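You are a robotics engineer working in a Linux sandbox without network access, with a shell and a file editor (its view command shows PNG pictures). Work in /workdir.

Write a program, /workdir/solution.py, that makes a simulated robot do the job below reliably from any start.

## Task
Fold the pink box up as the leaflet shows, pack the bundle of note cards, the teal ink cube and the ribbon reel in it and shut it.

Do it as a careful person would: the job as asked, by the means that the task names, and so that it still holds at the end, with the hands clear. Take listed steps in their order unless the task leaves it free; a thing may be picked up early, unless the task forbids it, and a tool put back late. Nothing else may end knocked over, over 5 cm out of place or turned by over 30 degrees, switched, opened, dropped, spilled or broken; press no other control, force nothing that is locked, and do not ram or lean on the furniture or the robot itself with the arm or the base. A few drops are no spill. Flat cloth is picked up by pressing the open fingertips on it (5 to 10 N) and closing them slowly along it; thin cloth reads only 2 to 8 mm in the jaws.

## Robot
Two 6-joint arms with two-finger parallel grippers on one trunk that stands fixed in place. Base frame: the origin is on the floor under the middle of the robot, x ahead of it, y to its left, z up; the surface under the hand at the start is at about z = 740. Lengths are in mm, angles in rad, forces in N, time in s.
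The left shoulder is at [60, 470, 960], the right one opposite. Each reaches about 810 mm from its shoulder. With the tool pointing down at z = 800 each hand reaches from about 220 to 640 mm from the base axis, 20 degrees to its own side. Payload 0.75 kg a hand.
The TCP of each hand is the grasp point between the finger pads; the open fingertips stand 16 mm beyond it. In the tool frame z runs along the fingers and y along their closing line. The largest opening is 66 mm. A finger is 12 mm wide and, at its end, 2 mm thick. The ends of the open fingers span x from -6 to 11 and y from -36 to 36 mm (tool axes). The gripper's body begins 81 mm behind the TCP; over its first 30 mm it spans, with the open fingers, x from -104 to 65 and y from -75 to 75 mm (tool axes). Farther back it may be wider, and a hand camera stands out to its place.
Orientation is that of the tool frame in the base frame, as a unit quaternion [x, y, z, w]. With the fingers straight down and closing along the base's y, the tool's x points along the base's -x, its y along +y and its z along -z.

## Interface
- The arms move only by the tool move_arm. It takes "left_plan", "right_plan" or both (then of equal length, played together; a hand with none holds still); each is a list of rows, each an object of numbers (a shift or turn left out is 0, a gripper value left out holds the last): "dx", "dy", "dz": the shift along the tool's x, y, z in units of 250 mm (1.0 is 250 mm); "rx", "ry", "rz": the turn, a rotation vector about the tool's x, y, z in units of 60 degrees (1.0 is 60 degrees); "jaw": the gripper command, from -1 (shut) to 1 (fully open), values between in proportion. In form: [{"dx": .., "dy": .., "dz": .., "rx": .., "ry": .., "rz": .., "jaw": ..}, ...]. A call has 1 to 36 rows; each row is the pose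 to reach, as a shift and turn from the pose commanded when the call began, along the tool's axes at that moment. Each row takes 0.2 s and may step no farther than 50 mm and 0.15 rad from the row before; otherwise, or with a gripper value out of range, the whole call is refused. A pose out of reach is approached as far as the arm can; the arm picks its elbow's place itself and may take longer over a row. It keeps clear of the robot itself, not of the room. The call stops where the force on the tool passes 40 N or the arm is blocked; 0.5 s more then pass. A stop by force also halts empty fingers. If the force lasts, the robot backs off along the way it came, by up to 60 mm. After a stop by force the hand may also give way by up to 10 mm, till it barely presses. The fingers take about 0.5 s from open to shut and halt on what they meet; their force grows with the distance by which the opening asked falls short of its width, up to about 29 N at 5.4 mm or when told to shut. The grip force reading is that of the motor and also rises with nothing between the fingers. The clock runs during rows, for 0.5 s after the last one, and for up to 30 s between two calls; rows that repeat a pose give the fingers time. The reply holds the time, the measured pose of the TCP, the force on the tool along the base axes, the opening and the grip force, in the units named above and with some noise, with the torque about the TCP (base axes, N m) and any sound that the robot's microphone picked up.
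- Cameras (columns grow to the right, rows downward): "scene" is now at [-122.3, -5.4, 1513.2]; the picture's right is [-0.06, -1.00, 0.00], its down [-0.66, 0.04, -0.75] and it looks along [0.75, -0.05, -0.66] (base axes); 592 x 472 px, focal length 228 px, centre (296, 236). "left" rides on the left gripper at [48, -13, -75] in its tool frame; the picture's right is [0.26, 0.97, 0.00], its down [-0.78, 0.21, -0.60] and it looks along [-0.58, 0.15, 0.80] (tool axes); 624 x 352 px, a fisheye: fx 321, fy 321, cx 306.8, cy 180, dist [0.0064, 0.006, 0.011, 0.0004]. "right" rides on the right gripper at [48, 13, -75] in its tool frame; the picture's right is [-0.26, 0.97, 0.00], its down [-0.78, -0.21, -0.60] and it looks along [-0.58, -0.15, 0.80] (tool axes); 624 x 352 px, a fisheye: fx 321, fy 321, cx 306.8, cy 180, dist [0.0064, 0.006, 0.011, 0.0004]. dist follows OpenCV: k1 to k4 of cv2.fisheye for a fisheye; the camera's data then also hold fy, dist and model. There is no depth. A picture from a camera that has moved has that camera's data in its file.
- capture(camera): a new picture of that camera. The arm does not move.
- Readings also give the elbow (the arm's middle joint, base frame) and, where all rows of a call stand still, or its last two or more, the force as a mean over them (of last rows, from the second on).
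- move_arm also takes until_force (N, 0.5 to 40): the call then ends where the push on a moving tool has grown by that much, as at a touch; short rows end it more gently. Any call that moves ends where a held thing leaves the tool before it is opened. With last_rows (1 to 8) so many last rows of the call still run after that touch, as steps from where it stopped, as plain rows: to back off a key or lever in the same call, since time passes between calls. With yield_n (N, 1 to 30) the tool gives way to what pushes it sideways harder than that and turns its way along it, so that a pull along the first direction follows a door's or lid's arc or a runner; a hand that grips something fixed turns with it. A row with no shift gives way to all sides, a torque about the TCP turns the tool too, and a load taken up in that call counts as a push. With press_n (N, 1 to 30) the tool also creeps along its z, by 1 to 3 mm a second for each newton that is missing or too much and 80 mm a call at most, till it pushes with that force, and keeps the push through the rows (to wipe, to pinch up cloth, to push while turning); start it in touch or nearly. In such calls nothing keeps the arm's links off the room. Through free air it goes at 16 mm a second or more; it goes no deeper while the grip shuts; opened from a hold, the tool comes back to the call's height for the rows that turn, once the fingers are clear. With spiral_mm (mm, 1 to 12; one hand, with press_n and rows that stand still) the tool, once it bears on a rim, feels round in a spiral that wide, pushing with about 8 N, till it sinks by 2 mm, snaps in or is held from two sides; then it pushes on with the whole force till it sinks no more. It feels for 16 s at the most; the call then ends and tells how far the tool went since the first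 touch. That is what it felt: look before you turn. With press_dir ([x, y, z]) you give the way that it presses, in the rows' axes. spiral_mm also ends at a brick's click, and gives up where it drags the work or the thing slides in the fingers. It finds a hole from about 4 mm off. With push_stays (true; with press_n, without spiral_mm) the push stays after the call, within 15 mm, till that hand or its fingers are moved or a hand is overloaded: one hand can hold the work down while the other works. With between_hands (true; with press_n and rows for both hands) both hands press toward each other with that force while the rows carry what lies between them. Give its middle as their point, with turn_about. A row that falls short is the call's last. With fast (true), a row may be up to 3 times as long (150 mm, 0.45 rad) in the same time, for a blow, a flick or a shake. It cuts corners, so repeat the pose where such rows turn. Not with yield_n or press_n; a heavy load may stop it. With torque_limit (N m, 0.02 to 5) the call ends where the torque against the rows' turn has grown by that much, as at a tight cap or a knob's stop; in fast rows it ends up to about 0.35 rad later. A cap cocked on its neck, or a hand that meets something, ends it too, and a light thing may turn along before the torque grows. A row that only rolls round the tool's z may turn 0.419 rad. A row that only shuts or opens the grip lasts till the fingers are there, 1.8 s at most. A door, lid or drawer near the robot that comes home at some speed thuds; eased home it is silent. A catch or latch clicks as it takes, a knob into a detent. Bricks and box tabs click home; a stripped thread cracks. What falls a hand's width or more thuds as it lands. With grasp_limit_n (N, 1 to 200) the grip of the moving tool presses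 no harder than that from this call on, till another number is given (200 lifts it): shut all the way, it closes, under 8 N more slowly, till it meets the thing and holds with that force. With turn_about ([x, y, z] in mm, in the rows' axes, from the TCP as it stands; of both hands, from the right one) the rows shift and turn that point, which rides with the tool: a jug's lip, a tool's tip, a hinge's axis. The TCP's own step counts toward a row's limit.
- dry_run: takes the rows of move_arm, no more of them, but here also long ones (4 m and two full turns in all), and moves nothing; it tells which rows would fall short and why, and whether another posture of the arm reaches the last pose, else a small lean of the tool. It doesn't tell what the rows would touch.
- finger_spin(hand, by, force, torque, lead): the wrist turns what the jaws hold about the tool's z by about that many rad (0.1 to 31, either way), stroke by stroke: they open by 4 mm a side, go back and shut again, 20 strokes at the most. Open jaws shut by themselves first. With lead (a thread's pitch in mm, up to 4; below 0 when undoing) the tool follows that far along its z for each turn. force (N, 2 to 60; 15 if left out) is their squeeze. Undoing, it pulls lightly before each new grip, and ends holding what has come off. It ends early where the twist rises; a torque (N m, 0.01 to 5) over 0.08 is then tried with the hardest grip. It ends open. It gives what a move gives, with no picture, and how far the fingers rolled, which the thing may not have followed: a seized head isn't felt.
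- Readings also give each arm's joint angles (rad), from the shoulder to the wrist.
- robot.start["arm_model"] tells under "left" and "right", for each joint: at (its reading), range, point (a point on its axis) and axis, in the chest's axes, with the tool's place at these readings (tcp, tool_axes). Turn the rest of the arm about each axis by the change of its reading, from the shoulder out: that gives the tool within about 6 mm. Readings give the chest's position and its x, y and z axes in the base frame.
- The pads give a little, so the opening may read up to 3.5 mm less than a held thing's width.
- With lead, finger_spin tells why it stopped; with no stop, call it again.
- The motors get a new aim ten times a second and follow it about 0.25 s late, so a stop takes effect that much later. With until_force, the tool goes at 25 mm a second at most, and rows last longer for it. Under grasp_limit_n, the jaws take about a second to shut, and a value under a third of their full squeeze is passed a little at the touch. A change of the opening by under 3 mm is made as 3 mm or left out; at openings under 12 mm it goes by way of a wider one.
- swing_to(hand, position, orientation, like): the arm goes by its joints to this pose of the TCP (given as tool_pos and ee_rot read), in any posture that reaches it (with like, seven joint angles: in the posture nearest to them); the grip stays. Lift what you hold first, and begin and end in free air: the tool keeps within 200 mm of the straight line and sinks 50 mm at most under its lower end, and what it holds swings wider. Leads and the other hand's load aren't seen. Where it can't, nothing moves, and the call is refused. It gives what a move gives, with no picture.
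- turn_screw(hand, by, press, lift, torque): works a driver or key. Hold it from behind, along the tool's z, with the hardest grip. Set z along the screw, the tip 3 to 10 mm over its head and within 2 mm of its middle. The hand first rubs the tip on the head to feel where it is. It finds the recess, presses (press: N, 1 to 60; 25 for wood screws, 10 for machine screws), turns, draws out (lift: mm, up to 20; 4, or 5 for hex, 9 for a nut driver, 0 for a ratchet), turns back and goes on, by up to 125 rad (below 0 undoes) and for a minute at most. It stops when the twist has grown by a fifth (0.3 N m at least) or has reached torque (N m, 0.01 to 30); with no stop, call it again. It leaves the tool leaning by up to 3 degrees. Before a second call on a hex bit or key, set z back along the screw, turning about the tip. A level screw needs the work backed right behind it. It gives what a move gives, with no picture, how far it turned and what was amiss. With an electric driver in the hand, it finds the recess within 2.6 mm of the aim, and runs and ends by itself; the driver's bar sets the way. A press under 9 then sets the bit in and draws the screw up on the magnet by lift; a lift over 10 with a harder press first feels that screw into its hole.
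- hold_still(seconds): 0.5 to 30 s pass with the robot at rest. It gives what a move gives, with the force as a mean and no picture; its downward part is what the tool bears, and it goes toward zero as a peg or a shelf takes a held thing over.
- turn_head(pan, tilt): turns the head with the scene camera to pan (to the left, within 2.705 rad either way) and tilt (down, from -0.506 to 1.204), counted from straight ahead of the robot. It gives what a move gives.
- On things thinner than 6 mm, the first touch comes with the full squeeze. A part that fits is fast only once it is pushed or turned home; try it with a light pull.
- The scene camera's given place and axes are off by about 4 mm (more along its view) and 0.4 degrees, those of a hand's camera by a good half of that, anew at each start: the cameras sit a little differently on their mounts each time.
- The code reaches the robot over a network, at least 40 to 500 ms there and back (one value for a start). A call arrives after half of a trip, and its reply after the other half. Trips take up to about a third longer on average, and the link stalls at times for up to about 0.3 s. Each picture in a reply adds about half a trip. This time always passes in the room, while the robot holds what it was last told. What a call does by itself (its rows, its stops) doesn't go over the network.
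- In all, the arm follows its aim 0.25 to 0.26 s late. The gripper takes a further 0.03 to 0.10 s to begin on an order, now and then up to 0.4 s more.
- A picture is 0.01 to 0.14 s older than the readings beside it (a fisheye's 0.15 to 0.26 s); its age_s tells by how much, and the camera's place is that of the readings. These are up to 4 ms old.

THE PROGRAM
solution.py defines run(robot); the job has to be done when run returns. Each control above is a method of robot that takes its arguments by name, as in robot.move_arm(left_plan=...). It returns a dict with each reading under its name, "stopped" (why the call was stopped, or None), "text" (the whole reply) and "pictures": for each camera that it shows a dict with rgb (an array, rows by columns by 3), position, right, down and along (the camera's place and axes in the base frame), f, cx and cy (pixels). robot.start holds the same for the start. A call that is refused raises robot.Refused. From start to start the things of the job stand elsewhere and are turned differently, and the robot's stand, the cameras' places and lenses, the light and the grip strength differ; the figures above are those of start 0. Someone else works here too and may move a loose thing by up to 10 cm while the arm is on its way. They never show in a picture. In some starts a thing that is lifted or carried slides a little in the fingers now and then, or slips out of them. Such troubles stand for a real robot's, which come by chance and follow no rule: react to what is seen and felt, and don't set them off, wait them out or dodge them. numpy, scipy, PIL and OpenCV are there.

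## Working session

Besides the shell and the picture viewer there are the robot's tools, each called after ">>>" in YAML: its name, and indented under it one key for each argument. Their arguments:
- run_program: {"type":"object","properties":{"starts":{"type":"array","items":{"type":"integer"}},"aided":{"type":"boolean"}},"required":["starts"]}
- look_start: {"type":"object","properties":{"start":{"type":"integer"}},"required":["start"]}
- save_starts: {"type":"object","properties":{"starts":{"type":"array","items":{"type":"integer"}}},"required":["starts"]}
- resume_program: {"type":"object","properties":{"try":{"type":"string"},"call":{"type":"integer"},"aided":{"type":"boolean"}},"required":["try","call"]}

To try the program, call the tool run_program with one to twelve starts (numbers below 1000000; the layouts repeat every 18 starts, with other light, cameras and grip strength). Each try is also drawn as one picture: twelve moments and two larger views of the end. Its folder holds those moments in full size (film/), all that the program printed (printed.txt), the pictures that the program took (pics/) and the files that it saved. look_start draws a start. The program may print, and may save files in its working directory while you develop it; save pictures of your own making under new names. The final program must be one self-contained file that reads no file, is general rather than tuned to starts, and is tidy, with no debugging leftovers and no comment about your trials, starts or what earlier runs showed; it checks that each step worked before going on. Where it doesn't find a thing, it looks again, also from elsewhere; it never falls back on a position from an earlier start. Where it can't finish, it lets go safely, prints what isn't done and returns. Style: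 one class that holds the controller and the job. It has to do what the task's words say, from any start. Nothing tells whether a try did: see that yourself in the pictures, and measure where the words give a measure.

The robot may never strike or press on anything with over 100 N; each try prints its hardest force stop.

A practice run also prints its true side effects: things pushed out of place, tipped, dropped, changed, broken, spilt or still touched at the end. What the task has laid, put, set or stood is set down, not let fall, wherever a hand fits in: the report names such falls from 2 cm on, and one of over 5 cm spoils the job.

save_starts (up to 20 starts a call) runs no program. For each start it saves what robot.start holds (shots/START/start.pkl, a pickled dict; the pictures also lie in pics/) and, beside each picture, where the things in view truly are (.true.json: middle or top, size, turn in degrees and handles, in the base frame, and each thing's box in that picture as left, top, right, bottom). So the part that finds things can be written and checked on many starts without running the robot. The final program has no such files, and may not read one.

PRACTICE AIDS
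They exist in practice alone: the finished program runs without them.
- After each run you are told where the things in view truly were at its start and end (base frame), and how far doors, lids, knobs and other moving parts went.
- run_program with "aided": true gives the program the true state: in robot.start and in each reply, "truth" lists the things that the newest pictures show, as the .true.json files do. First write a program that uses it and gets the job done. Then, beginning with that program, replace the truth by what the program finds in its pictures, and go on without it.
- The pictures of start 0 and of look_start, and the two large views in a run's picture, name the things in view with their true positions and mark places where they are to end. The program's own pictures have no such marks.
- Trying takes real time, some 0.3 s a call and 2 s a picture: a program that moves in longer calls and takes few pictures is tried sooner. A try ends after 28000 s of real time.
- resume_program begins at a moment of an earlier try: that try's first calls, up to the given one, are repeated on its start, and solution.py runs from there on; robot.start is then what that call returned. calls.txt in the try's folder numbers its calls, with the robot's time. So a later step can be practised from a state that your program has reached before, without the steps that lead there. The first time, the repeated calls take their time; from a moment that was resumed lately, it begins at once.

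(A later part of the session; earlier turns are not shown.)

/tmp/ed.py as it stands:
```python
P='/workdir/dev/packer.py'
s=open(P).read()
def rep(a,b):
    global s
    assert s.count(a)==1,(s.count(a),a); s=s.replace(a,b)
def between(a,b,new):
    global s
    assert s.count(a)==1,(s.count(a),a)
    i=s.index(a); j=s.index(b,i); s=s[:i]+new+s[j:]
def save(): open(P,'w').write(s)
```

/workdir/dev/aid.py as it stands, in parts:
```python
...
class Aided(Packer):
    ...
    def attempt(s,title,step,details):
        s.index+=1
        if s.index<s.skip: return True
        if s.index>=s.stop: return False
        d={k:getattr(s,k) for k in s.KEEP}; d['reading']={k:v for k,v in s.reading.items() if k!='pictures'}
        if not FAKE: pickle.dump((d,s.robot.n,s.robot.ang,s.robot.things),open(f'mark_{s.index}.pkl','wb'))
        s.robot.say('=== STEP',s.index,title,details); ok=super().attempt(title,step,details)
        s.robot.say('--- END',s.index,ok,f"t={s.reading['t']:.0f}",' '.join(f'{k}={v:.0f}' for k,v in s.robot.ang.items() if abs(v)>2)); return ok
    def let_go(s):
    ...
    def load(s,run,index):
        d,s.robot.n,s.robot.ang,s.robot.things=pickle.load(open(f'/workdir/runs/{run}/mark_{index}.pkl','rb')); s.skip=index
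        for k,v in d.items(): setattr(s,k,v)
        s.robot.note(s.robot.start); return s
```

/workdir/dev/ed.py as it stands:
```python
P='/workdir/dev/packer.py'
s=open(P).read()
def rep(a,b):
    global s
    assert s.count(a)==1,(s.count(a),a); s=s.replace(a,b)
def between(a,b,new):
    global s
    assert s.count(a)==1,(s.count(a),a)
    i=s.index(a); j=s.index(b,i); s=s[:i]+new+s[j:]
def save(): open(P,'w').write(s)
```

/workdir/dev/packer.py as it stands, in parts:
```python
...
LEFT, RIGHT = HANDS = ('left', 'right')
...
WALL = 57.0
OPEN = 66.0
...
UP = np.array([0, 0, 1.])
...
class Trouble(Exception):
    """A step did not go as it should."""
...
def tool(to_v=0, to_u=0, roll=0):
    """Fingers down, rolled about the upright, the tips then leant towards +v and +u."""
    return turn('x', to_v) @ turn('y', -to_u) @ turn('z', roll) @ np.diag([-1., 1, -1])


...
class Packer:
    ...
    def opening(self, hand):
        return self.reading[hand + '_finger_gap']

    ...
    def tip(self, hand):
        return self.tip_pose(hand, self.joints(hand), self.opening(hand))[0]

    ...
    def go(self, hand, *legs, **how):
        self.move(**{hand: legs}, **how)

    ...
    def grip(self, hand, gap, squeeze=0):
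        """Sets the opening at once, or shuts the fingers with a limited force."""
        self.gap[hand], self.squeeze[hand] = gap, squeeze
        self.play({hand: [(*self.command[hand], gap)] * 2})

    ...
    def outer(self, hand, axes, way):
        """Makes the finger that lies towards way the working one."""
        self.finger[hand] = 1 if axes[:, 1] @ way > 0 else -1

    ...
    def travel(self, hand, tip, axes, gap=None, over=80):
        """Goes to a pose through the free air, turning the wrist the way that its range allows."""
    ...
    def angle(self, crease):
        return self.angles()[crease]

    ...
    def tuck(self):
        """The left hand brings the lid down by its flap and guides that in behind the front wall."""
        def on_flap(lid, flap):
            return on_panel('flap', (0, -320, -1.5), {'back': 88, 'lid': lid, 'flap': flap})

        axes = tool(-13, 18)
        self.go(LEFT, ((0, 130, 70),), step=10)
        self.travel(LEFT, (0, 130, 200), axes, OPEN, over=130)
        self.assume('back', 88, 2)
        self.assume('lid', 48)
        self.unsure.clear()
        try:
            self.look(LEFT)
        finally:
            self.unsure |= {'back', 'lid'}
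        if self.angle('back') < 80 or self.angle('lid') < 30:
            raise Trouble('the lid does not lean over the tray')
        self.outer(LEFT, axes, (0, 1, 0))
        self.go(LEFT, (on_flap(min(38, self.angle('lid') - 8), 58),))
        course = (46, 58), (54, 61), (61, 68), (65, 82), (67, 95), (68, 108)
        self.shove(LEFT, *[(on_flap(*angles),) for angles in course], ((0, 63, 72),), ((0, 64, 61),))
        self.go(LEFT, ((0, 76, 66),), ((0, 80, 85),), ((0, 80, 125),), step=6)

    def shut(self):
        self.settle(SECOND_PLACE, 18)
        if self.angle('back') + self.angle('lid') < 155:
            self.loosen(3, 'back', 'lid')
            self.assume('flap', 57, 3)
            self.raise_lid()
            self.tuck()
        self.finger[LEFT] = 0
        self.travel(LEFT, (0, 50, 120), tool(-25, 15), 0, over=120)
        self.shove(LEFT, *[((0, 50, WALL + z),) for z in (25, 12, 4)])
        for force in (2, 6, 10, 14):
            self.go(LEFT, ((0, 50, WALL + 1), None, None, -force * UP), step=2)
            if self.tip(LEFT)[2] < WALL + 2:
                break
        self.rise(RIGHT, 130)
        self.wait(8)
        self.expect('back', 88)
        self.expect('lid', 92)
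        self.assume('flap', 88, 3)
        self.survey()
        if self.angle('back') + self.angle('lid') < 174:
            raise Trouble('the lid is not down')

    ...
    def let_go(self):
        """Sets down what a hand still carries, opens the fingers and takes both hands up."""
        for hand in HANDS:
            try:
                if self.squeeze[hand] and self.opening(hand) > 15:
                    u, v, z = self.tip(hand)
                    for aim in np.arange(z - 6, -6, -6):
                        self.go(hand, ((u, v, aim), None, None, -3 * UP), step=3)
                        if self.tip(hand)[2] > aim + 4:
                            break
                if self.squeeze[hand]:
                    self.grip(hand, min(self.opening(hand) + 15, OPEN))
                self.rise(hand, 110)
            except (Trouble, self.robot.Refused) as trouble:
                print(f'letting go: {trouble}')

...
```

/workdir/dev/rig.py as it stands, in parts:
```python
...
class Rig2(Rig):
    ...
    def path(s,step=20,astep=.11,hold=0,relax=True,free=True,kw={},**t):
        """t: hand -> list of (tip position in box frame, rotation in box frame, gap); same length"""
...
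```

```bash
cd /workdir/dev; cp packer.py old/packer_087.py; cat > /tmp/e.py <<'E'
from ed import *
rep('''        self.outer(LEFT, axes, (0, 1, 0))
        self.go(LEFT, (on_flap(min(38, self.angle('lid') - 8), 58),))
        course = (46, 58), (54, 61), (61, 68), (65, 82), (67, 95), (68, 108)
        self.shove(LEFT, *[(on_flap(*angles),) for angles in course], ((0, 63, 72),), ((0, 64, 61),))
        self.go(LEFT, ((0, 76, 66),), ((0, 80, 85),), ((0, 80, 125),), step=6)
''','''        self.outer(LEFT, axes, (0, 1, 0))
        course = (46, 58), (54, 61), (61, 68), (65, 82), (67, 95), (68, 108)
        try:
            self.go(LEFT, (on_flap(min(38, self.angle('lid') - 8), 58),))
            self.shove(LEFT, *[(on_flap(*angles),) for angles in course], ((0, 63, 72),), ((0, 64, 61),))
            self.go(LEFT, ((0, 71, 61),), ((0, 80, 63),), step=4)
            # The right hand takes the lid over before the left one leaves, or it would spring up again.
            for z, force in ((68, 0), (61, 3), (57, 6), (55, 8)):
                self.go(RIGHT, ((0, -44, z), None, None, -force * UP), step=4)
            if self.tip(RIGHT)[2] > WALL + 8:
                raise Trouble('the flap has not gone in')
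        finally:
            self.go(LEFT, ((0, 84, self.tip(LEFT)[2] + 10),), ((0, 100, 190),), step=12)
''')
rep('''        self.travel(LEFT, (0, 50, 120), tool(-25, 15), 0, over=120)
''','''        self.travel(LEFT, (0, 50, 130), tool(-25, 15), 0, over=140)
''')
rep('''                if self.squeeze[hand]:
                    self.grip(hand, min(self.opening(hand) + 15, OPEN))
''','''                self.grip(hand, min(self.opening(hand) + 15, OPEN))
''')
save()
E
PYTHONPATH=. python3 /tmp/e.py; timeout 500 python3 fk.py 8 25 2>&1 | tail; timeout 500 python3 fk.py 8 25 12 -14 2>&1 | tail -8; cd ..; cat > solution.py <<'E'
import sys; sys.path.insert(0,'/workdir/dev')
from aid import *
class Faulty(Aided):
    faults=[5,8]
    def shove(s,h,*legs,**k):
        if len(legs)==8 and s.faults:
            super().shove(h,*legs[:s.faults.pop(0)],**k); raise Trouble('injected')
        super().shove(h,*legs,**k)
def run(robot):
    Faulty(robot).load('085_start126',17).run()
E
grep -n "STEP 17" runs/085_start126/log.txt
```

```text
front>lift>stroke:822 24 finger eye
front>lift>stroke:824 24 finger eye
fake done 342 calls 882 s
   reach  an ear[-1, 1] left ear>hold:800 1.104 0.882 2.024
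   reach e front wall[] left front>hold>park>travel>rise:458 1.101 0.85 2.085
   reach f note cards'] left >pack:1113 1.144 0.699 0.711
   reach f note cards'] left >pack:1114 1.139 0.717 0.707
   reach f note cards'] left pack>rise:458 1.137 0.654 0.712
   reach 'ribbon reel'] left >pack:1113 1.126 0.744 0.581
   reach 'ribbon reel'] left >pack:1114 1.119 0.76 0.57
   reach 'ribbon reel'] left pack>rise:458 1.114 0.704 0.584
459:455 === STEP 17 shut the lid []
```

>>> resume_program:
  try: "085_start126"
  call: 455
  aided: true

```text
start 126: the program ran to its end; ended at 1280 s after 95 calls; force stops 0; side effects: none; picture: runs/093_start126/film.png
truly, at the start (base frame, mm): pink box middle [361.0, -77.0, 741.0], turned 179.0 degrees; bundle of note cards middle [596.0, 139.0, 757.0], turned -103.0 degrees; pink box inside top [361.0, -78.0, 743.0], turned 179.0 degrees; teal ink cube middle [506.0, 159.0, 757.0], turned -103.0 degrees; ribbon reel middle [432.0, 176.0, 757.0], turned -103.0 degrees; pink box back wall middle [360.0, -185.0, 741.0], turned to -0.0 degrees (shut 90.0, open 0.0); pink box right side middle [243.0, -75.0, 741.0], turned to -0.0 degrees (shut 90.0, open 0.0); pink box right back ear middle [242.0, -183.0, 741.0], turned to 0.0 degrees (shut 90.0, open 0.0); pink box front wall middle [363.0, 32.0, 741.0], turned to -0.0 degrees (shut 90.0, open 0.0); pink box left side middle [479.0, -78.0, 741.0], turned to -0.0 degrees (shut 90.0, open 0.0); pink box right front ear middle [245.0, 32.0, 741.0], turned to -0.0 degrees (shut 90.0, open 0.0); pink box left back ear middle [478.0, -186.0, 741.0], turned to 0.0 degrees (shut 90.0, open 0.0); pink box wall top middle [363.0, 61.0, 741.0], turned to -0.0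 degrees (shut 90.0, open 0.0); pink box lid middle [359.0, -288.0, 741.0], turned to 0.0 degrees (shut 90.0, open 0.0); folded yellow t-shirt middle [431.0, 411.0, 792.0], turned -90.0 degrees; pink box right lid wing middle [251.0, -290.0, 741.0], turned to 0.0 degrees (shut 90.0, open 0.0)
truly, at the end (base frame, mm): pink box middle [349.0, -82.0, 741.0], turned -180.0 degrees; bundle of note cards middle [381.0, -72.0, 751.0], turned -179.0 degrees; teal ink cube middle [314.0, -50.0, 751.0], turned -178.0 degrees; folded yellow t-shirt middle [431.0, 411.0, 792.0], turned -90.0 degrees; folded yellow t-shirt middle [437.0, 405.0, 771.0], turned -89.0 degrees; folded yellow t-shirt middle [440.0, 409.0, 750.0], turned -91.0 degrees; teal letter peg middle [457.0, -767.0, 762.0], turned -90.0 degrees; pink box back wall middle [349.0, -165.0, 768.0], turned to 87.8 degrees (shut 90.0, open 0.0); purple letter peg middle [523.0, -767.0, 762.0], turned -90.0 degrees; order board middle [520.0, 156.0, 744.0], turned -103.0 degrees; brown letter peg middle [457.0, -807.0, 762.0], turned -90.0 degrees; yellow letter peg middle [523.0, -807.0, 762.0], turned -90.0 degrees; red letter peg middle [457.0, -847.0, 762.0], turned -90.0 degrees; pink box lid middle [349.0, -89.0, 792.0], turned to 94.1 degrees (shut 90.0, open 0.0); pink box wall top middle [349.0, -4.0, 795.0], turned to 79.6 degrees (shut 90.0, open 0.0); pink box leaflet middle [764.0, -376.0, 873.0], turned -76.0 degrees
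truly, parts that move: pink box back wall turns from 90 (shut) to 0 (open) degrees: -0 at the start, -0.5 to 90.5 on the way, 87.8 at the end; pink box right side turns from 90 (shut) to 0 (open) degrees: -0 at the start, -0 to 145.8 on the way, 89.6 at the end; pink box right back ear turns from 90 (shut) to 0 (open) degrees: 0 at the start, -26.5 to 146.9 on the way, 89.8 at the end; pink box front wall turns from 90 (shut) to 0 (open) degrees: -0 at the start, -2.3 to 91 on the way, 89.6 at the end; pink box left side turns from 90 (shut) to 0 (open) degrees: -0 at the start, -0 to 141.7 on the way, 89.6 at the end; pink box right front ear turns from 90 (shut) to 0 (open) degrees: -0 at the start, -26.5 to 147.8 on the way, 89.6 at the end; pink box left back ear turns from 90 (shut) to 0 (open) degrees: 0 at the start, -14.6 to 147 on the way, 89.8 at the end; pink box wall top turns from 90 (shut) to 0 (open) degrees: -0 at the start, -0.3 to 97.2 on the way, 79.6 at the end
shut the lid: injected
shut the lid: injected
The box is folded, packed and shut.
```

```bash
cd /workdir; cut -c1-170 runs/093_start126/log.txt | sed -n 17,140p
```

```text
473 shut>tuck>travel:472 | l -0 128 202 e -0 -2 2 F 4 -9 3 g66.0 | 348 -91 -1 
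475 shut>tuck:1155 LOOK  s365/385 l61/78 err [5.6 2.7 0.9] lfe=85/90 lbe=86/90 wt=85/80 llw=81/89
476 shut>tuck:1163 | l -1 39 180 e -1 1 2 F -9 21 -6 g66.0 | 348 -91 -1 l=51
477 shut>tuck>shove:433 | l -0 54 159 e -0 -0 -1 F 2 -5 0 g66.0 | 348 -91 -1 
478 shut>tuck>shove:433 | l -1 68 140 e -1 1 1 F -2 3 -2 g66.0 | 348 -91 -1 
479 shut>tuck>shove:433 | l -0 75 117 e -0 0 1 F 1 -3 1 g66.0 | 348 -91 -1 l=60 lf=67
480 shut>tuck>shove:433 | l 1 75 100 e 1 2 0 F -4 8 -2 g66.0 | 349 -93 -1 l=65 lf=77
481 shut>tuck>shove:433 | l 2 71 92 e 2 3 1 F -5 14 -2 g66.0 | 350 -92 -1 l=68 lf=89
482 shut>tuck:1172 | l -1 96 188 e -1 -4 -2 F 6 -13 3 g66.0 | 349 -92 -1 l=54 lf=59
482 TROUBLE injected
483 >let_go:1209 grip | l -1 96 188 e -1 -4 -2 F 5 -9 2 g66.0 | 349 -92 -1 
484 let_go>rise:458 | l -1 96 186 e -0 -1 -2 F 3 -5 0 g66.0 | 349 -92 -1 
485 >let_go:1209 grip | r -0 -42 88 e -1 1 2 F 1 -1 0 g66.0 | 349 -92 -1 
486 let_go>rise:458 | r -4 -41 110 e -3 1 0 F -1 0 -1 g66.0 | 348 -49 -1 bw=69 rbe=88 lbe=88 l=43
487 survey>park>travel:472 | l -54 488 212 e 0 -1 2 F -2 2 -1 g66.0 | 348 -49 -1 bw=67
488 survey>park>travel>rise:458 | r -5 -61 159 e -3 2 1 F -1 0 -2 g66.0 | 348 -49 -1 bw=61
489 survey>park>travel:472 | r 8 -390 221 e 1 1 1 F 4 -0 1 g66.0 | 348 -49 -1 bw=48 l=36
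490  SURVEY  s387/391 err [2.4 4.6 0.3] lfe=85/90 wt=85/80 llw=81/89
491 shut>settle>slide>take_wall>travel:472 | l -1 77 79 e -1 -1 -1 F 1 -1 -1 g36.0 | 348 -49 -1 rbe=86
493 shut>settle>slide>take_wall:789 LOOK  s270/299 l31/32 err [ 3.9  2.9 -0. ] lfe=85/90 wt=85/80 llw=81/89
494 shut>settle>slide>take_wall>shove:433 | l -2 78 36 e -2 0 1 F -3 4 -0 g36.0 | 348 -49 -1 
495 shut>settle>slide>take_wall:791 grip | l -1 78 36 e -1 -0 1 F -2 2 -0 g8.6 | 348 -50 -1 lbe=86
496 shut>settle>slide:782 | l -0 44 36 e 2 2 1 F -4 11 0 g8.6 | 348 -84 0 
497 shut>settle>slide:783 grip | l -1 43 36 e 2 1 1 F -4 10 0 g23.8 | 348 -84 0 
498 shut>settle>slide>rise:458 | l -1 43 79 e -0 -0 -1 F 4 -7 0 g23.8 | 348 -84 0 
499 shut>settle>survey>park>travel>rise:458 | l 1 81 107 e -1 2 -3 F -3 6 -2 g23.8 | 348 -84 0 
500 shut>settle>survey>park>travel:472 | l -48 481 212 e 2 -1 2 F -1 1 -0 g23.8 | 348 -84 0 
501 shut>settle:744 SURVEY  s396/398 err [2.4 3.3 0.1] lfe=85/90 wt=85/80 llw=81/89
503 shut>raise_lid>travel:472 | l 1 102 43 e 1 2 -2 F -2 3 -2 g66.0 | 348 -84 0 
505 shut>raise_lid:1130 LOOK  s412/418 l45/48 err [3.9 4.1 0.2] lfe=85/90 wt=85/80 llw=81/89
506 shut>raise_lid:1131 | l 1 88 45 e 1 1 0 F -3 4 -0 g66.0 | 348 -84 0 
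507 shut>raise_lid>travel>rise:458 | r 37 -380 244 e 1 2 -0 F 6 -1 2 g66.0 | 348 -85 0 
508 shut>raise_lid>travel:472 | r -3 -166 156 e -3 2 -2 F 2 1 -4 g0.0 | 348 -85 0 
509 shut>raise_lid:1137 | r -1 -131 153 e -1 -2 -0 F -0 -1 -2 g0.0 | 348 -85 0 bw=50
510 shut>raise_lid>swing_up:989 | r -0 -111 176 e -0 0 0 F 0 -1 -2 g0.0 | 348 -85 0 bw=56 l=37
511 shut>raise_lid:1139 | r -1 -107 108 e -1 1 0 F -0 1 -3 g66.0 | 348 -86 0 bw=58 l=40
512 shut>raise_lid>shove:433 | r -1 -84 103 e -1 -1 -2 F -2 -0 -2 g66.0 | 348 -86 0 bw=71 rbe=88 lbe=88 l=42
513 shut>raise_lid>shove:433 | r 0 -71 103 e 0 -0 -0 F -2 -1 -3 g66.0 | 348 -86 0 bw=75 l=46
514 shut>raise_lid>shove:433 | r -0 -59 100 e -0 0 0 F 1 -2 -1 g66.0 | 348 -86 0 bw=80 l=50
515 shut>raise_lid>shove:433 | r 0 -51 94 e 0 -1 2 F -5 -2 -1 g66.0 | 348 -86 0 bw=83 l=55
516 shut>raise_lid>shove:433 | r -0 -44 86 e -0 -1 0 F -4 -3 -0 g66.0 | 349 -86 0 bw=88 rbe=90 lbe=90 l=58
517 shut>raise_lid:1141 wait | 349 -86 0 l=56
518 shut>tuck:1149 | l -1 129 70 e -1 -1 0 F 2 -3 -2 g66.0 | 349 -86 0 
519 shut>tuck>travel>rise:458 | l -0 130 132 e 1 1 2 F -1 1 -1 g66.0 | 349 -85 0 
520 shut>tuck>travel:472 | l -0 127 199 e -0 -3 -1 F 3 -6 0 g66.0 | 349 -85 0 
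522 shut>tuck:1155 LOOK  s331/351 l57/78 err [5.  3.4 0.7] lfe=85/90 lbe=86/90 wt=85/80 llw=81/89
523 shut>tuck:1163 | l 0 38 178 e 0 -1 -1 F 7 -15 3 g66.0 | 349 -85 0 
524 shut>tuck>shove:433 | l -2 55 159 e -2 0 -2 F -7 13 -5 g66.0 | 349 -85 0 
525 shut>tuck>shove:433 | l 0 67 138 e 0 -1 -0 F 6 -14 2 g66.0 | 349 -85 0 
526 shut>tuck>shove:433 | l -0 75 116 e -0 1 -0 F -1 4 -2 g66.0 | 349 -85 0 l=62 lf=63
527 shut>tuck>shove:433 | l 1 74 99 e 1 2 -1 F -1 3 -2 g66.0 | 350 -85 0 l=67 lf=78
528 shut>tuck>shove:433 | l 2 70 90 e 2 2 -0 F 1 1 -1 g66.0 | 350 -84 -1 l=70 lf=90
529 shut>tuck>shove:433 | l 2 65 86 e 2 4 -0 F 6 -8 2 g66.0 | 351 -84 -1 bw=87 l=71 lf=100
530 shut>tuck>shove:433 | l 1 67 70 e 1 4 -2 F -2 6 -1 g66.0 | 350 -84 0 l=78
531 shut>tuck>shove:433 | l 1 64 62 e 1 0 1 F -2 7 -2 g66.0 | 350 -85 0 l=80 lf=107
532 shut>tuck:1172 | l -2 98 192 e -2 -2 2 F 3 -5 1 g66.0 | 349 -84 0 l=78 lf=93
532 TROUBLE injected
533 >let_go:1209 grip | l -2 98 192 e -2 -2 2 F 3 -5 1 g66.0 | 349 -84 0 
534 let_go>rise:458 | l -4 97 193 e -2 -1 1 F -4 5 -3 g66.0 | 349 -84 0 
535 >let_go:1209 grip | r -1 -42 87 e 1 0 1 F 1 -1 -1 g66.0 | 349 -84 0 
536 let_go>rise:458 | r -1 -41 113 e 0 1 3 F 2 1 -3 g66.0 | 349 -83 0 
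537 survey>park>travel:472 | l -47 481 213 e 1 -1 3 F -2 1 -1 g66.0 | 349 -83 0 
538 survey>park>travel>rise:458 | r -1 -64 154 e -0 -0 1 F -2 -2 -0 g66.0 | 349 -83 0 
539 survey>park>travel:472 | r 3 -400 220 e 2 -1 -0 F 4 0 1 g66.0 | 349 -83 0 
540  SURVEY  s210/253 err [5.5 4.8 0.7] lfe=85/90 wt=85/80 bw=81/86 l=84/78 lf=59/93 llw=81/89
541 shut>travel:472 | l -1 50 126 e -1 -0 -4 F -3 4 -3 g0.0 | 349 -83 0 
542 shut>shove:433 | l -0 49 85 e -0 -1 3 F 0 -1 -0 g0.0 | 349 -83 0 l=82
543 shut>shove:433 | l -0 50 70 e -0 -0 1 F -5 8 -2 g0.0 | 349 -83 0 l=88 lf=91
544 shut>shove:433 | l -0 50 61 e -0 -0 0 F -4 7 -2 g0.0 | 349 -83 0 l=91 lf=88
545 >shut:1185 | l -0 50 56 e -0 -0 -2 F -1 2 4 g0.0 | 349 -83 0 bw=88 l=93
546 shut>rise:458 | r 2 -403 220 e 0 -0 0 F -6 -1 -3 g66.0 | 349 -83 0 lf=87
547 >shut:1189 wait | 349 -83 0 
548 shut>survey>park>travel>rise:458 | l 1 50 112 e 1 -2 2 F 5 -8 1 g0.0 | 349 -82 0 
549 shut>survey>park>travel:472 | l -50 479 211 e -1 0 1 F -7 2 -2 g0.0 | 349 -82 0 
550 >shut:1193 SURVEY  s380/385 err [3.6 4.  0.8] lfe=85/90 lbe=86/90 wt=85/80 bw=83/88 llw=81/89
550 --- END 17 True t=1280 bw=88 rs=90 rbe=90 fw=90 ls=90 rfe=90 lbe=90 wt=80 l=94 rlw=89 lf=86 llw=89 iw=100 lfe=90
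```

```bash
cd /workdir; python3 - <<'E'
s=open('dev/aid.py').read()
s=s.replace("""f"t={s.reading['t']:.0f}",""","""f"t={s.reading['t']:.0f} sum={s.angle('back')+s.angle('lid'):.0f}",""")
open('dev/aid.py','w').write(s)
E
cat > solution.py <<'E'
import sys; sys.path.insert(0,'/workdir/dev')
from aid import *
def run(robot):
    Aided(robot).run()
E
cat dev/sum.sh
```

```text
#!/bin/bash
# summary of a run: troubles, robot remarks, failed fits, last state
for d in /workdir/runs/$1_start*; do echo "## $(basename $d)"; grep -E "TROUBLE|!!| s!|False" $d/log.txt | grep -v "heard: click" | cut -c1-170 | head -${2:-12}; grep -- "--- END" $d/log.txt | tail -1 | cut -c1-170; done
```

>>> run_program:
  starts: [138,141,150,152,131,132,133,134,135,136,137,144]
  aided: true

```text
start 138: the program ran to its end; ended at 1195 s after 536 calls; force stops 0; side effects: none; picture: runs/094_start138/film.png
truly, at the start (base frame, mm): pink box middle [354.0, 5.0, 741.0], turned -156.0 degrees; bundle of note cards middle [514.0, 237.0, 757.0], turned -111.0 degrees; pink box inside top [355.0, 3.0, 743.0], turned -156.0 degrees; teal ink cube middle [428.0, 270.0, 757.0], turned -111.0 degrees; ribbon reel middle [357.0, 297.0, 757.0], turned -111.0 degrees; order board middle [442.0, 265.0, 744.0], turned -111.0 degrees; pink box right side middle [246.0, -42.0, 741.0], turned to -0.0 degrees (shut 90.0, open 0.0); pink box left front ear middle [419.0, 151.0, 741.0], turned to -0.0 degrees (shut 90.0, open 0.0); pink box inner wall middle [287.0, 158.0, 741.0], turned to -0.0 degrees (shut 90.0, open 0.0); pink box right front ear middle [203.0, 56.0, 741.0], turned to -0.0 degrees (shut 90.0, open 0.0); folded yellow t-shirt middle [381.0, 511.0, 792.0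], turned -90.0 degrees; pink box front wall middle [311.0, 104.0, 741.0], turned to -0.0 degrees (shut 90.0, open 0.0); pink box right back ear middle [289.0, -141.0, 741.0], turned to 0.0 degrees (shut 90.0, open 0.0); pink box wall top middle [299.0, 132.0, 741.0], turned to -0.0 degrees (shut 90.0, open 0.0); pink box back wall middle [398.0, -94.0, 741.0], turned to -0.0 degrees (shut 90.0, open 0.0); folded yellow t-shirt middle [387.0, 505.0, 771.0], turned -89.0 degrees
truly, at the end (base frame, mm): pink box middle [350.0, -82.0, 741.0], turned -179.0 degrees; bundle of note cards middle [381.0, -73.0, 751.0], turned -178.0 degrees; teal ink cube middle [316.0, -54.0, 751.0], turned -180.0 degrees; folded yellow t-shirt middle [381.0, 511.0, 792.0], turned -90.0 degrees; folded yellow t-shirt middle [387.0, 505.0, 771.0], turned -89.0 degrees; folded yellow t-shirt middle [390.0, 510.0, 750.0], turned -91.0 degrees; teal letter peg middle [407.0, -667.0, 762.0], turned -90.0 degrees; order board middle [442.0, 264.0, 744.0], turned -111.0 degrees; purple letter peg middle [473.0, -667.0, 762.0], turned -90.0 degrees; brown letter peg middle [407.0, -707.0, 762.0], turned -90.0 degrees; yellow letter peg middle [473.0, -707.0, 762.0], turned -90.0 degrees; red letter peg middle [407.0, -747.0, 762.0], turned -90.0 degrees; grey letter peg middle [473.0, -747.0, 762.0], turned -90.0 degrees; letter rack middle [440.0, -747.0, 749.0], turned -90.0 degrees; pink box back wall middle [352.0, -165.0, 768.0], turned to 87.7 degrees (shut 90.0, open 0.0); pink letter peg middle [407.0, -787.0, 762.0], turned -90.0 degrees
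truly, parts that move: pink box right side turns from 90 (shut) to 0 (open) degrees: -0 at the start, -0 to 146.6 on the way, 89.6 at the end; pink box left front ear turns from 90 (shut) to 0 (open) degrees: -0 at the start, -15.7 to 144 on the way, 89.6 at the end; pink box inner wall turns from 90 (shut) to 0 (open) degrees: -0 at the start, -1.4 to 110 on the way, 99 at the end; pink box right front ear turns from 90 (shut) to 0 (open) degrees: -0 at the start, -27.9 to 145.8 on the way, 89.6 at the end; pink box front wall turns from 90 (shut) to 0 (open) degrees: -0 at the start, -3.3 to 90.9 on the way, 89.6 at the end; pink box right back ear turns from 90 (shut) to 0 (open) degrees: 0 at the start, -27.9 to 145.9 on the way, 89.5 at the end; pink box wall top turns from 90 (shut) to 0 (open) degrees: -0 at the start, -0.3 to 97.3 on the way, 80.1 at the end; pink box back wall turns from 90 (shut) to 0 (open) degrees: -0 at the start, -0.9 to 90.5 on the way, 87.7 at the end
pack the bundle of note cards: stopped in row 7 (left hand): the held thing left the tool; the commanded pose is now the measured one
The box is folded, packed and shut.

start 141: the program ran to its end; ended at 1551 s after 661 calls; force stops 0; side effects: none; picture: runs/094_start141/film.png
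truly, at the start (base frame, mm): pink box middle [379.0, -216.0, 741.0], turned 151.0 degrees; bundle of note cards middle [515.0, 97.0, 757.0], turned -95.0 degrees; pink box inside top [378.0, -218.0, 743.0], turned 151.0 degrees; teal ink cube middle [424.0, 105.0, 757.0], turned -95.0 degrees; ribbon reel middle [348.0, 111.0, 757.0], turned -95.0 degrees; pink box left side middle [483.0, -273.0, 741.0], turned to -0.0 degrees (shut 90.0, open 0.0); pink box back wall middle [327.0, -311.0, 741.0], turned to -0.0 degrees (shut 90.0, open 0.0); pink box front wall middle [432.0, -121.0, 741.0], turned to -0.0 degrees (shut 90.0, open 0.0); pink box left back ear middle [431.0, -367.0, 741.0], turned to 0.0 degrees (shut 90.0, open 0.0); pink box left front ear middle [535.0, -179.0, 741.0], turned to -0.0 degrees (shut 90.0, open 0.0); pink box wall top middle [446.0, -95.0, 741.0], turned to -0.0 degrees (shut 90.0, open 0.0); pink box right side middle [276.0, -159.0, 741.0], turned to 0.0 degrees (shut 90.0, open 0.0); pink box inner wall middle [460.0, -69.0, 741.0], turned to -0.0 degrees (shut 90.0, open 0.0); pink box right front ear middle [328.0, -65.0, 741.0], turned to -0.0 degrees (shut 90.0, open 0.0); pink box right back ear middle [224.0, -253.0, 741.0], turned to 0.0 degrees (shut 90.0, open 0.0); pink box lid middle [277.0, -401.0, 741.0], turned to -0.0 degrees (shut 90.0, open 0.0)
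truly, at the end (base frame, mm): pink box middle [350.0, -84.0, 741.0], turned 178.0 degrees; bundle of note cards middle [379.0, -75.0, 751.0], turned 178.0 degrees; teal ink cube middle [314.0, -54.0, 751.0], turned 180.0 degrees; folded yellow t-shirt middle [381.0, 311.0, 792.0], turned -90.0 degrees; folded yellow t-shirt middle [387.0, 305.0, 771.0], turned -89.0 degrees; folded yellow t-shirt middle [390.0, 309.0, 750.0], turned -91.0 degrees; pink box back wall middle [347.0, -166.0, 768.0], turned to 87.8 degrees (shut 90.0, open 0.0); pink box leaflet middle [722.0, -488.0, 873.0], turned -85.0 degrees; pink box right back ear middle [285.0, -160.0, 768.0], turned to 89.5 degrees (shut 90.0, open 0.0); order board middle [438.0, 103.0, 744.0], turned -95.0 degrees; pink box lid middle [350.0, -91.0, 791.0], turned to 94.7 degrees (shut 90.0, open 0.0); pink box wall top middle [353.0, -5.0, 795.0], turned to 80.4 degrees (shut 90.0, open 0.0); teal letter peg middle [407.0, -867.0, 762.0], turned -90.0 degrees; pink box right front ear middle [290.0, -3.0, 768.0], turned to 89.6 degrees (shut 90.0, open 0.0)
truly, parts that move: pink box left side turns from 90 (shut) to 0 (open) degrees: -0 at the start, -0 to 143 on the way, 89.7 at the end; pink box back wall turns from 90 (shut) to 0 (open) degrees: -0 at the start, -0.7 to 90.5 on the way, 87.8 at the end; pink box front wall turns from 90 (shut) to 0 (open) degrees: -0 at the start, -2 to 90.8 on the way, 89.5 at the end; pink box left back ear turns from 90 (shut) to 0 (open) degrees: 0 at the start, -18.6 to 148.2 on the way, 89.5 at the end; pink box left front ear turns from 90 (shut) to 0 (open) degrees: -0 at the start, -18.6 to 144.9 on the way, 89.6 at the end; pink box wall top turns from 90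 (shut) to 0 (open) degrees: -0 at the start, -0.2 to 97.1 on the way, 80.4 at the end; pink box right side turns from 90 (shut) to 0 (open) degrees: 0 at the start, 0 to 147.4 on the way, 89.7 at the end; pink box inner wall turns from 90 (shut) to 0 (open) degrees: -0 at the start, -1.6 to 109.7 on the way, 98.7 at the end
measure the arms: the box does not go to its place
pack the ribbon reel: the ribbon reel is not in the left hand
The box is folded, packed and shut.

start 150: the program ran to its end; ended at 1437 s after 578 calls; force stops 0; side effects: none; picture: runs/094_start150/film.png
truly, at the start (base frame, mm): pink box middle [357.0, -197.0, 741.0], turned -149.0 degrees; bundle of note cards middle [551.0, 75.0, 757.0], turned -119.0 degrees; pink box inside top [357.0, -199.0, 743.0], turned -149.0 degrees; teal ink cube middle [471.0, 120.0, 757.0], turned -119.0 degrees; ribbon reel middle [404.0, 157.0, 757.0], turned -119.0 degrees; order board middle [483.0, 114.0, 744.0], turned -119.0 degrees; pink box back wall middle [413.0, -290.0, 741.0], turned to -0.0 degrees (shut 90.0, open 0.0); pink box right side middle [255.0, -258.0, 741.0], turned to -0.0 degrees (shut 90.0, open 0.0); pink box front wall middle [301.0, -105.0, 741.0], turned to -0.0 degrees (shut 90.0, open 0.0); pink box left side middle [458.0, -136.0, 741.0], turned to 0.0 degrees (shut 90.0, open 0.0); pink box right back ear middle [311.0, -350.0, 741.0], turned to 0.0 degrees (shut 90.0, open 0.0); pink box wall top middle [285.0, -79.0, 741.0], turned to -0.0 degrees (shut 90.0, open 0.0); pink box left back ear middle [513.0, -228.0, 741.0], turned to 0.0 degrees (shut 90.0, open 0.0); folded yellow t-shirt middle [381.0, 411.0, 792.0], turned -90.0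 degrees; pink box right front ear middle [200.0, -166.0, 741.0], turned to -0.0 degrees (shut 90.0, open 0.0); pink box left front ear middle [402.0, -44.0, 741.0], turned to -0.0 degrees (shut 90.0, open 0.0)
truly, at the end (base frame, mm): pink box middle [351.0, -79.0, 741.0], turned -180.0 degrees; bundle of note cards middle [384.0, -66.0, 751.0], turned -180.0 degrees; teal ink cube middle [317.0, -47.0, 751.0], turned -180.0 degrees; folded yellow t-shirt middle [381.0, 411.0, 792.0], turned -90.0 degrees; folded yellow t-shirt middle [387.0, 405.0, 771.0], turned -89.0 degrees; folded yellow t-shirt middle [390.0, 410.0, 750.0], turned -91.0 degrees; teal letter peg middle [407.0, -767.0, 762.0], turned -90.0 degrees; purple letter peg middle [473.0, -767.0, 762.0], turned -90.0 degrees; pink box back wall middle [352.0, -162.0, 768.0], turned to 87.7 degrees (shut 90.0, open 0.0); brown letter peg middle [407.0, -807.0, 762.0], turned -90.0 degrees; pink box leaflet middle [723.0, -384.0, 873.0], turned -76.0 degrees; order board middle [482.0, 114.0, 744.0], turned -119.0 degrees; yellow letter peg middle [473.0, -807.0, 762.0], turned -90.0 degrees; red letter peg middle [407.0, -847.0, 762.0], turned -90.0 degrees; pink box wall top middle [351.0, -1.0, 795.0], turned to 79.8 degrees (shut 90.0, open 0.0); grey letter peg middle [473.0, -847.0, 762.0], turned -90.0 degrees
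truly, parts that move: pink box back wall turns from 90 (shut) to 0 (open) degrees: -0 at the start, -0.2 to 90.5 on the way, 87.7 at the end; pink box right side turns from 90 (shut) to 0 (open) degrees: -0 at the start, -0 to 146.8 on the way, 89.6 at the end; pink box front wall turns from 90 (shut) to 0 (open) degrees: -0 at the start, -1.9 to 90.7 on the way, 89.6 at the end; pink box left side turns from 90 (shut) to 0 (open) degrees: 0 at the start, 0 to 143.8 on the way, 89.6 at the end; pink box right back ear turns from 90 (shut) to 0 (open) degrees: 0 at the start, -27.9 to 146.9 on the way, 89.5 at the end; pink box wall top turns from 90 (shut) to 0 (open) degrees: -0 at the start, -0.3 to 97.1 on the way, 79.8 at the end; pink box left back ear turns from 90 (shut) to 0 (open) degrees: 0 at the start, -20.8 to 147.3 on the way, 89.5 at the end; pink box right front ear turns from 90 (shut) to 0 (open) degrees: -0 at the start, -27.9 to 146.9 on the way, 89.6 at the end
The box is folded, packed and shut.

start 152: the program ran to its end; ended at 1347 s after 524 calls; force stops 0; side effects: none; picture: runs/094_start152/film.png
truly, at the start (base frame, mm): pink box middle [418.0, -72.0, 741.0], turned 173.0 degrees; bundle of note cards middle [489.0, 217.0, 757.0], turned -92.0 degrees; pink box inside top [418.0, -74.0, 743.0], turned 173.0 degrees; teal ink cube middle [397.0, 220.0, 757.0], turned -92.0 degrees; ribbon reel middle [321.0, 222.0, 757.0], turned -92.0 degrees; pink box right side middle [300.0, -58.0, 741.0], turned to 0.0 degrees (shut 90.0, open 0.0); pink box right front ear middle [313.0, 49.0, 741.0], turned to -0.0 degrees (shut 90.0, open 0.0); order board middle [411.0, 220.0, 744.0], turned -92.0 degrees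; pink box front wall middle [431.0, 36.0, 741.0], turned to -0.0 degrees (shut 90.0, open 0.0); pink box right back ear middle [288.0, -165.0, 741.0], turned to 0.0 degrees (shut 90.0, open 0.0); pink box wall top middle [434.0, 65.0, 741.0], turned to -0.0 degrees (shut 90.0, open 0.0); pink box back wall middle [405.0, -179.0, 741.0], turned to -0.0 degrees (shut 90.0, open 0.0); pink box inner wall middle [438.0, 95.0, 741.0], turned to -0.0 degrees (shut 90.0, open 0.0); pink box left side middle [535.0, -86.0, 741.0], turned to 0.0 degrees (shut 90.0, open 0.0); pink box left front ear middle [548.0, 21.0, 741.0], turned to -0.0 degrees (shut 90.0, open 0.0); folded yellow t-shirt middle [431.0, 461.0, 792.0], turned -90.0 degrees
truly, at the end (base frame, mm): pink box middle [347.0, -79.0, 741.0], turned -179.0 degrees; bundle of note cards middle [378.0, -66.0, 751.0], turned -179.0 degrees; teal ink cube middle [311.0, -50.0, 751.0], turned -176.0 degrees; folded yellow t-shirt middle [431.0, 461.0, 792.0], turned -90.0 degrees; folded yellow t-shirt middle [437.0, 455.0, 771.0], turned -89.0 degrees; folded yellow t-shirt middle [440.0, 460.0, 750.0], turned -91.0 degrees; order board middle [411.0, 219.0, 744.0], turned -92.0 degrees; teal letter peg middle [457.0, -717.0, 762.0], turned -90.0 degrees; purple letter peg middle [523.0, -717.0, 762.0], turned -90.0 degrees; brown letter peg middle [457.0, -757.0, 762.0], turned -90.0 degrees; pink box back wall middle [349.0, -162.0, 768.0], turned to 87.8 degrees (shut 90.0, open 0.0); yellow letter peg middle [523.0, -757.0, 762.0], turned -90.0 degrees; red letter peg middle [457.0, -797.0, 762.0], turned -90.0 degrees; letter rack middle [490.0, -797.0, 749.0], turned -90.0 degrees; grey letter peg middle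 [523.0, -797.0, 762.0], turned -90.0 degrees; pink letter peg middle [457.0, -837.0, 762.0], turned -90.0 degrees
truly, parts that move: pink box right side turns from 90 (shut) to 0 (open) degrees: 0 at the start, 0 to 146.8 on the way, 89.6 at the end; pink box right front ear turns from 90 (shut) to 0 (open) degrees: -0 at the start, -27.9 to 146 on the way, 89.6 at the end; pink box front wall turns from 90 (shut) to 0 (open) degrees: -0 at the start, -2.2 to 90.8 on the way, 89.6 at the end; pink box right back ear turns from 90 (shut) to 0 (open) degrees: 0 at the start, -27.9 to 147.4 on the way, 89.5 at the end; pink box wall top turns from 90 (shut) to 0 (open) degrees: -0 at the start, -0.2 to 97.2 on the way, 79.7 at the end; pink box back wall turns from 90 (shut) to 0 (open) degrees: -0 at the start, -0.5 to 90.5 on the way, 87.8 at the end; pink box inner wall turns from 90 (shut) to 0 (open) degrees: -0 at the start, -1.5 to 108.8 on the way, 99.5 at the end; pink box left side turns from 90 (shut) to 0 (open) degrees: 0 at the start, 0 to 143.8 on the way, 89.6 at the end
The box is folded, packed and shut.

start 131: the program ran to its end; ended at 1319 s after 502 calls; force stops 0; side effects: none; picture: runs/094_start131/film.png
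truly, at the start (base frame, mm): pink box middle [409.0, -114.0, 741.0], turned -176.0 degrees; bundle of note cards middle [460.0, 163.0, 757.0], turned -86.0 degrees; pink box inside top [409.0, -116.0, 743.0], turned -176.0 degrees; teal ink cube middle [369.0, 157.0, 757.0], turned -86.0 degrees; ribbon reel middle [293.0, 151.0, 757.0], turned -86.0 degrees; pink box right side middle [291.0, -122.0, 741.0], turned to 0.0 degrees (shut 90.0, open 0.0); pink box right back ear middle [298.0, -230.0, 741.0], turned to 0.0 degrees (shut 90.0, open 0.0); pink box right front ear middle [284.0, -15.0, 741.0], turned to -0.0 degrees (shut 90.0, open 0.0); pink box back wall middle [416.0, -223.0, 741.0], turned to -0.0 degrees (shut 90.0, open 0.0); pink box front wall middle [402.0, -6.0, 741.0], turned to -0.0 degrees (shut 90.0, open 0.0); order board middle [383.0, 158.0, 744.0], turned -86.0 degrees; pink box wall top middle [400.0, 23.0, 741.0], turned to -0.0 degrees (shut 90.0, open 0.0); pink box inner wall middle [398.0, 53.0, 741.0], turned to -0.0 degrees (shut 90.0, open 0.0); pink box left side middle [527.0, -107.0, 741.0], turned to 0.0 degrees (shut 90.0, open 0.0); pink box right lid wing middle [316.0, -336.0, 741.0], turned to 0.0 degrees (shut 90.0, open 0.0); pink box lid middle [423.0, -325.0, 741.0], turned to 0.0 degrees (shut 90.0, open 0.0)
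truly, at the end (base frame, mm): pink box middle [354.0, -80.0, 741.0], turned -179.0 degrees; bundle of note cards middle [384.0, -73.0, 751.0], turned -178.0 degrees; teal ink cube middle [316.0, -52.0, 751.0], turned -179.0 degrees; folded yellow t-shirt middle [381.0, 411.0, 792.0], turned -90.0 degrees; folded yellow t-shirt middle [387.0, 405.0, 771.0], turned -89.0 degrees; folded yellow t-shirt middle [390.0, 409.0, 750.0], turned -91.0 degrees; order board middle [383.0, 157.0, 744.0], turned -86.0 degrees; pink box leaflet middle [673.0, -376.0, 873.0], turned -100.0 degrees; teal letter peg middle [407.0, -767.0, 762.0], turned -90.0 degrees; purple letter peg middle [473.0, -767.0, 762.0], turned -90.0 degrees; pink box back wall middle [355.0, -163.0, 768.0], turned to 87.7 degrees (shut 90.0, open 0.0); brown letter peg middle [407.0, -807.0, 762.0], turned -90.0 degrees; yellow letter peg middle [473.0, -807.0, 762.0], turned -90.0 degrees; red letter peg middle [407.0, -847.0, 762.0], turned -90.0 degrees; pink box lid middle [354.0, -87.0, 792.0], turned to 94.2 degrees (shut 90.0, open 0.0); grey letter peg middle [473.0, -847.0, 762.0], turned -90.0 degrees
truly, parts that move: pink box right side turns from 90 (shut) to 0 (open) degrees: 0 at the start, 0 to 147 on the way, 89.6 at the end; pink box right back ear turns from 90 (shut) to 0 (open) degrees: 0 at the start, -28.2 to 147.3 on the way, 89.5 at the end; pink box right front ear turns from 90 (shut) to 0 (open) degrees: -0 at the start, -28.2 to 148.3 on the way, 89.6 at the end; pink box back wall turns from 90 (shut) to 0 (open) degrees: -0 at the start, -0.8 to 90.5 on the way, 87.7 at the end; pink box front wall turns from 90 (shut) to 0 (open) degrees: -0 at the start, -3.1 to 90.8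 on the way, 89.6 at the end; pink box wall top turns from 90 (shut) to 0 (open) degrees: -0 at the start, -0.2 to 97.6 on the way, 81.1 at the end; pink box inner wall turns from 90 (shut) to 0 (open) degrees: -0 at the start, -1.5 to 109.9 on the way, 99.3 at the end; pink box left side turns from 90 (shut) to 0 (open) degrees: 0 at the start, 0 to 144.7 on the way, 89.6 at the end
The box is folded, packed and shut.

start 132: the program ran to its end; ended at 1499 s after 611 calls; force stops 0; side effects: none; picture: runs/094_start132/film.png
truly, at the start (base frame, mm): pink box middle [356.0, -197.0, 741.0], turned -149.0 degrees; bundle of note cards middle [551.0, 75.0, 757.0], turned -119.0 degrees; pink box inside top [357.0, -199.0, 743.0], turned -149.0 degrees; teal ink cube middle [471.0, 120.0, 757.0], turned -119.0 degrees; ribbon reel middle [404.0, 157.0, 757.0], turned -119.0 degrees; pink box back wall middle [413.0, -290.0, 741.0], turned to -0.0 degrees (shut 90.0, open 0.0); pink box lid middle [466.0, -378.0, 741.0], turned to 0.0 degrees (shut 90.0, open 0.0); pink box left back ear middle [513.0, -228.0, 741.0], turned to 0.0 degrees (shut 90.0, open 0.0); pink box left lid wing middle [559.0, -325.0, 741.0], turned to 0.0 degrees (shut 90.0, open 0.0); pink box right back ear middle [311.0, -350.0, 741.0], turned to 0.0 degrees (shut 90.0, open 0.0); pink box right lid wing middle [376.0, -437.0, 741.0], turned to 0.0 degrees (shut 90.0, open 0.0); pink box lid flap middle [517.0, -462.0, 741.0], turned to 0.0 degrees (shut 90.0, open 0.0); pink box left side middle [458.0, -136.0, 741.0], turned to 0.0 degrees (shut 90.0, open 0.0); order board middle [483.0, 113.0, 744.0], turned -119.0 degrees; pink box leaflet middle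 [723.0, -384.0, 873.0], turned -76.0 degrees; pink box right side middle [255.0, -259.0, 741.0], turned to -0.0 degrees (shut 90.0, open 0.0)
truly, at the end (base frame, mm): pink box middle [348.0, -82.0, 741.0], turned 179.0 degrees; bundle of note cards middle [380.0, -68.0, 751.0], turned 179.0 degrees; teal ink cube middle [315.0, -48.0, 751.0], turned 178.0 degrees; folded yellow t-shirt middle [381.0, 411.0, 792.0], turned -90.0 degrees; folded yellow t-shirt middle [387.0, 405.0, 771.0], turned -89.0 degrees; folded yellow t-shirt middle [390.0, 409.0, 750.0], turned -91.0 degrees; teal letter peg middle [407.0, -767.0, 762.0], turned -90.0 degrees; purple letter peg middle [473.0, -767.0, 762.0], turned -90.0 degrees; pink box back wall middle [346.0, -165.0, 768.0], turned to 87.7 degrees (shut 90.0, open 0.0); brown letter peg middle [407.0, -807.0, 762.0], turned -90.0 degrees; pink box leaflet middle [723.0, -384.0, 873.0], turned -76.0 degrees; yellow letter peg middle [473.0, -807.0, 762.0], turned -90.0 degrees; order board middle [483.0, 113.0, 744.0], turned -119.0 degrees; red letter peg middle [407.0, -847.0, 762.0], turned -90.0 degrees; pink box lid middle [348.0, -89.0, 792.0], turned to 94.1 degrees (shut 90.0, open 0.0); grey letter peg middle [473.0, -847.0, 762.0], turned -90.0 degrees
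truly, parts that move: pink box back wall turns from 90 (shut) to 0 (open) degrees: -0 at the start, -0.5 to 90.5 on the way, 87.7 at the end; pink box lid turns from 90 (shut) to 0 (open) degrees: 0 at the start, -6.2 to 94.1 on the way, 94.1 at the end; pink box left back ear turns from 90 (shut) to 0 (open) degrees: 0 at the start, -18 to 147 on the way, 89.6 at the end; pink box left lid wing turns from 90 (shut) to 0 (open) degrees: 0 at the start, 0 to 152.1 on the way, 89.2 at the end; pink box right back ear turns from 90 (shut) to 0 (open) degrees: 0 at the start, -27.9 to 147.2 on the way, 89.5 at the end; pink box right lid wing turns from 90 (shut) to 0 (open) degrees: 0 at the start, 0 to 151 on the way, 88.5 at the end; pink box lid flap turns from 90 (shut) to 0 (open) degrees: 0 at the start, -22 to 100.7 on the way, 85.7 at the end; pink box left side turns from 90 (shut) to 0 (open) degrees: 0 at the start, 0 to 142.8 on the way, 89.6 at the end
measure the arms: the box does not go to its place
The box is folded, packed and shut.

start 133: the program ran to its end; ended at 1299 s after 575 calls; force stops 0; side effects: none; picture: runs/094_start133/film.png
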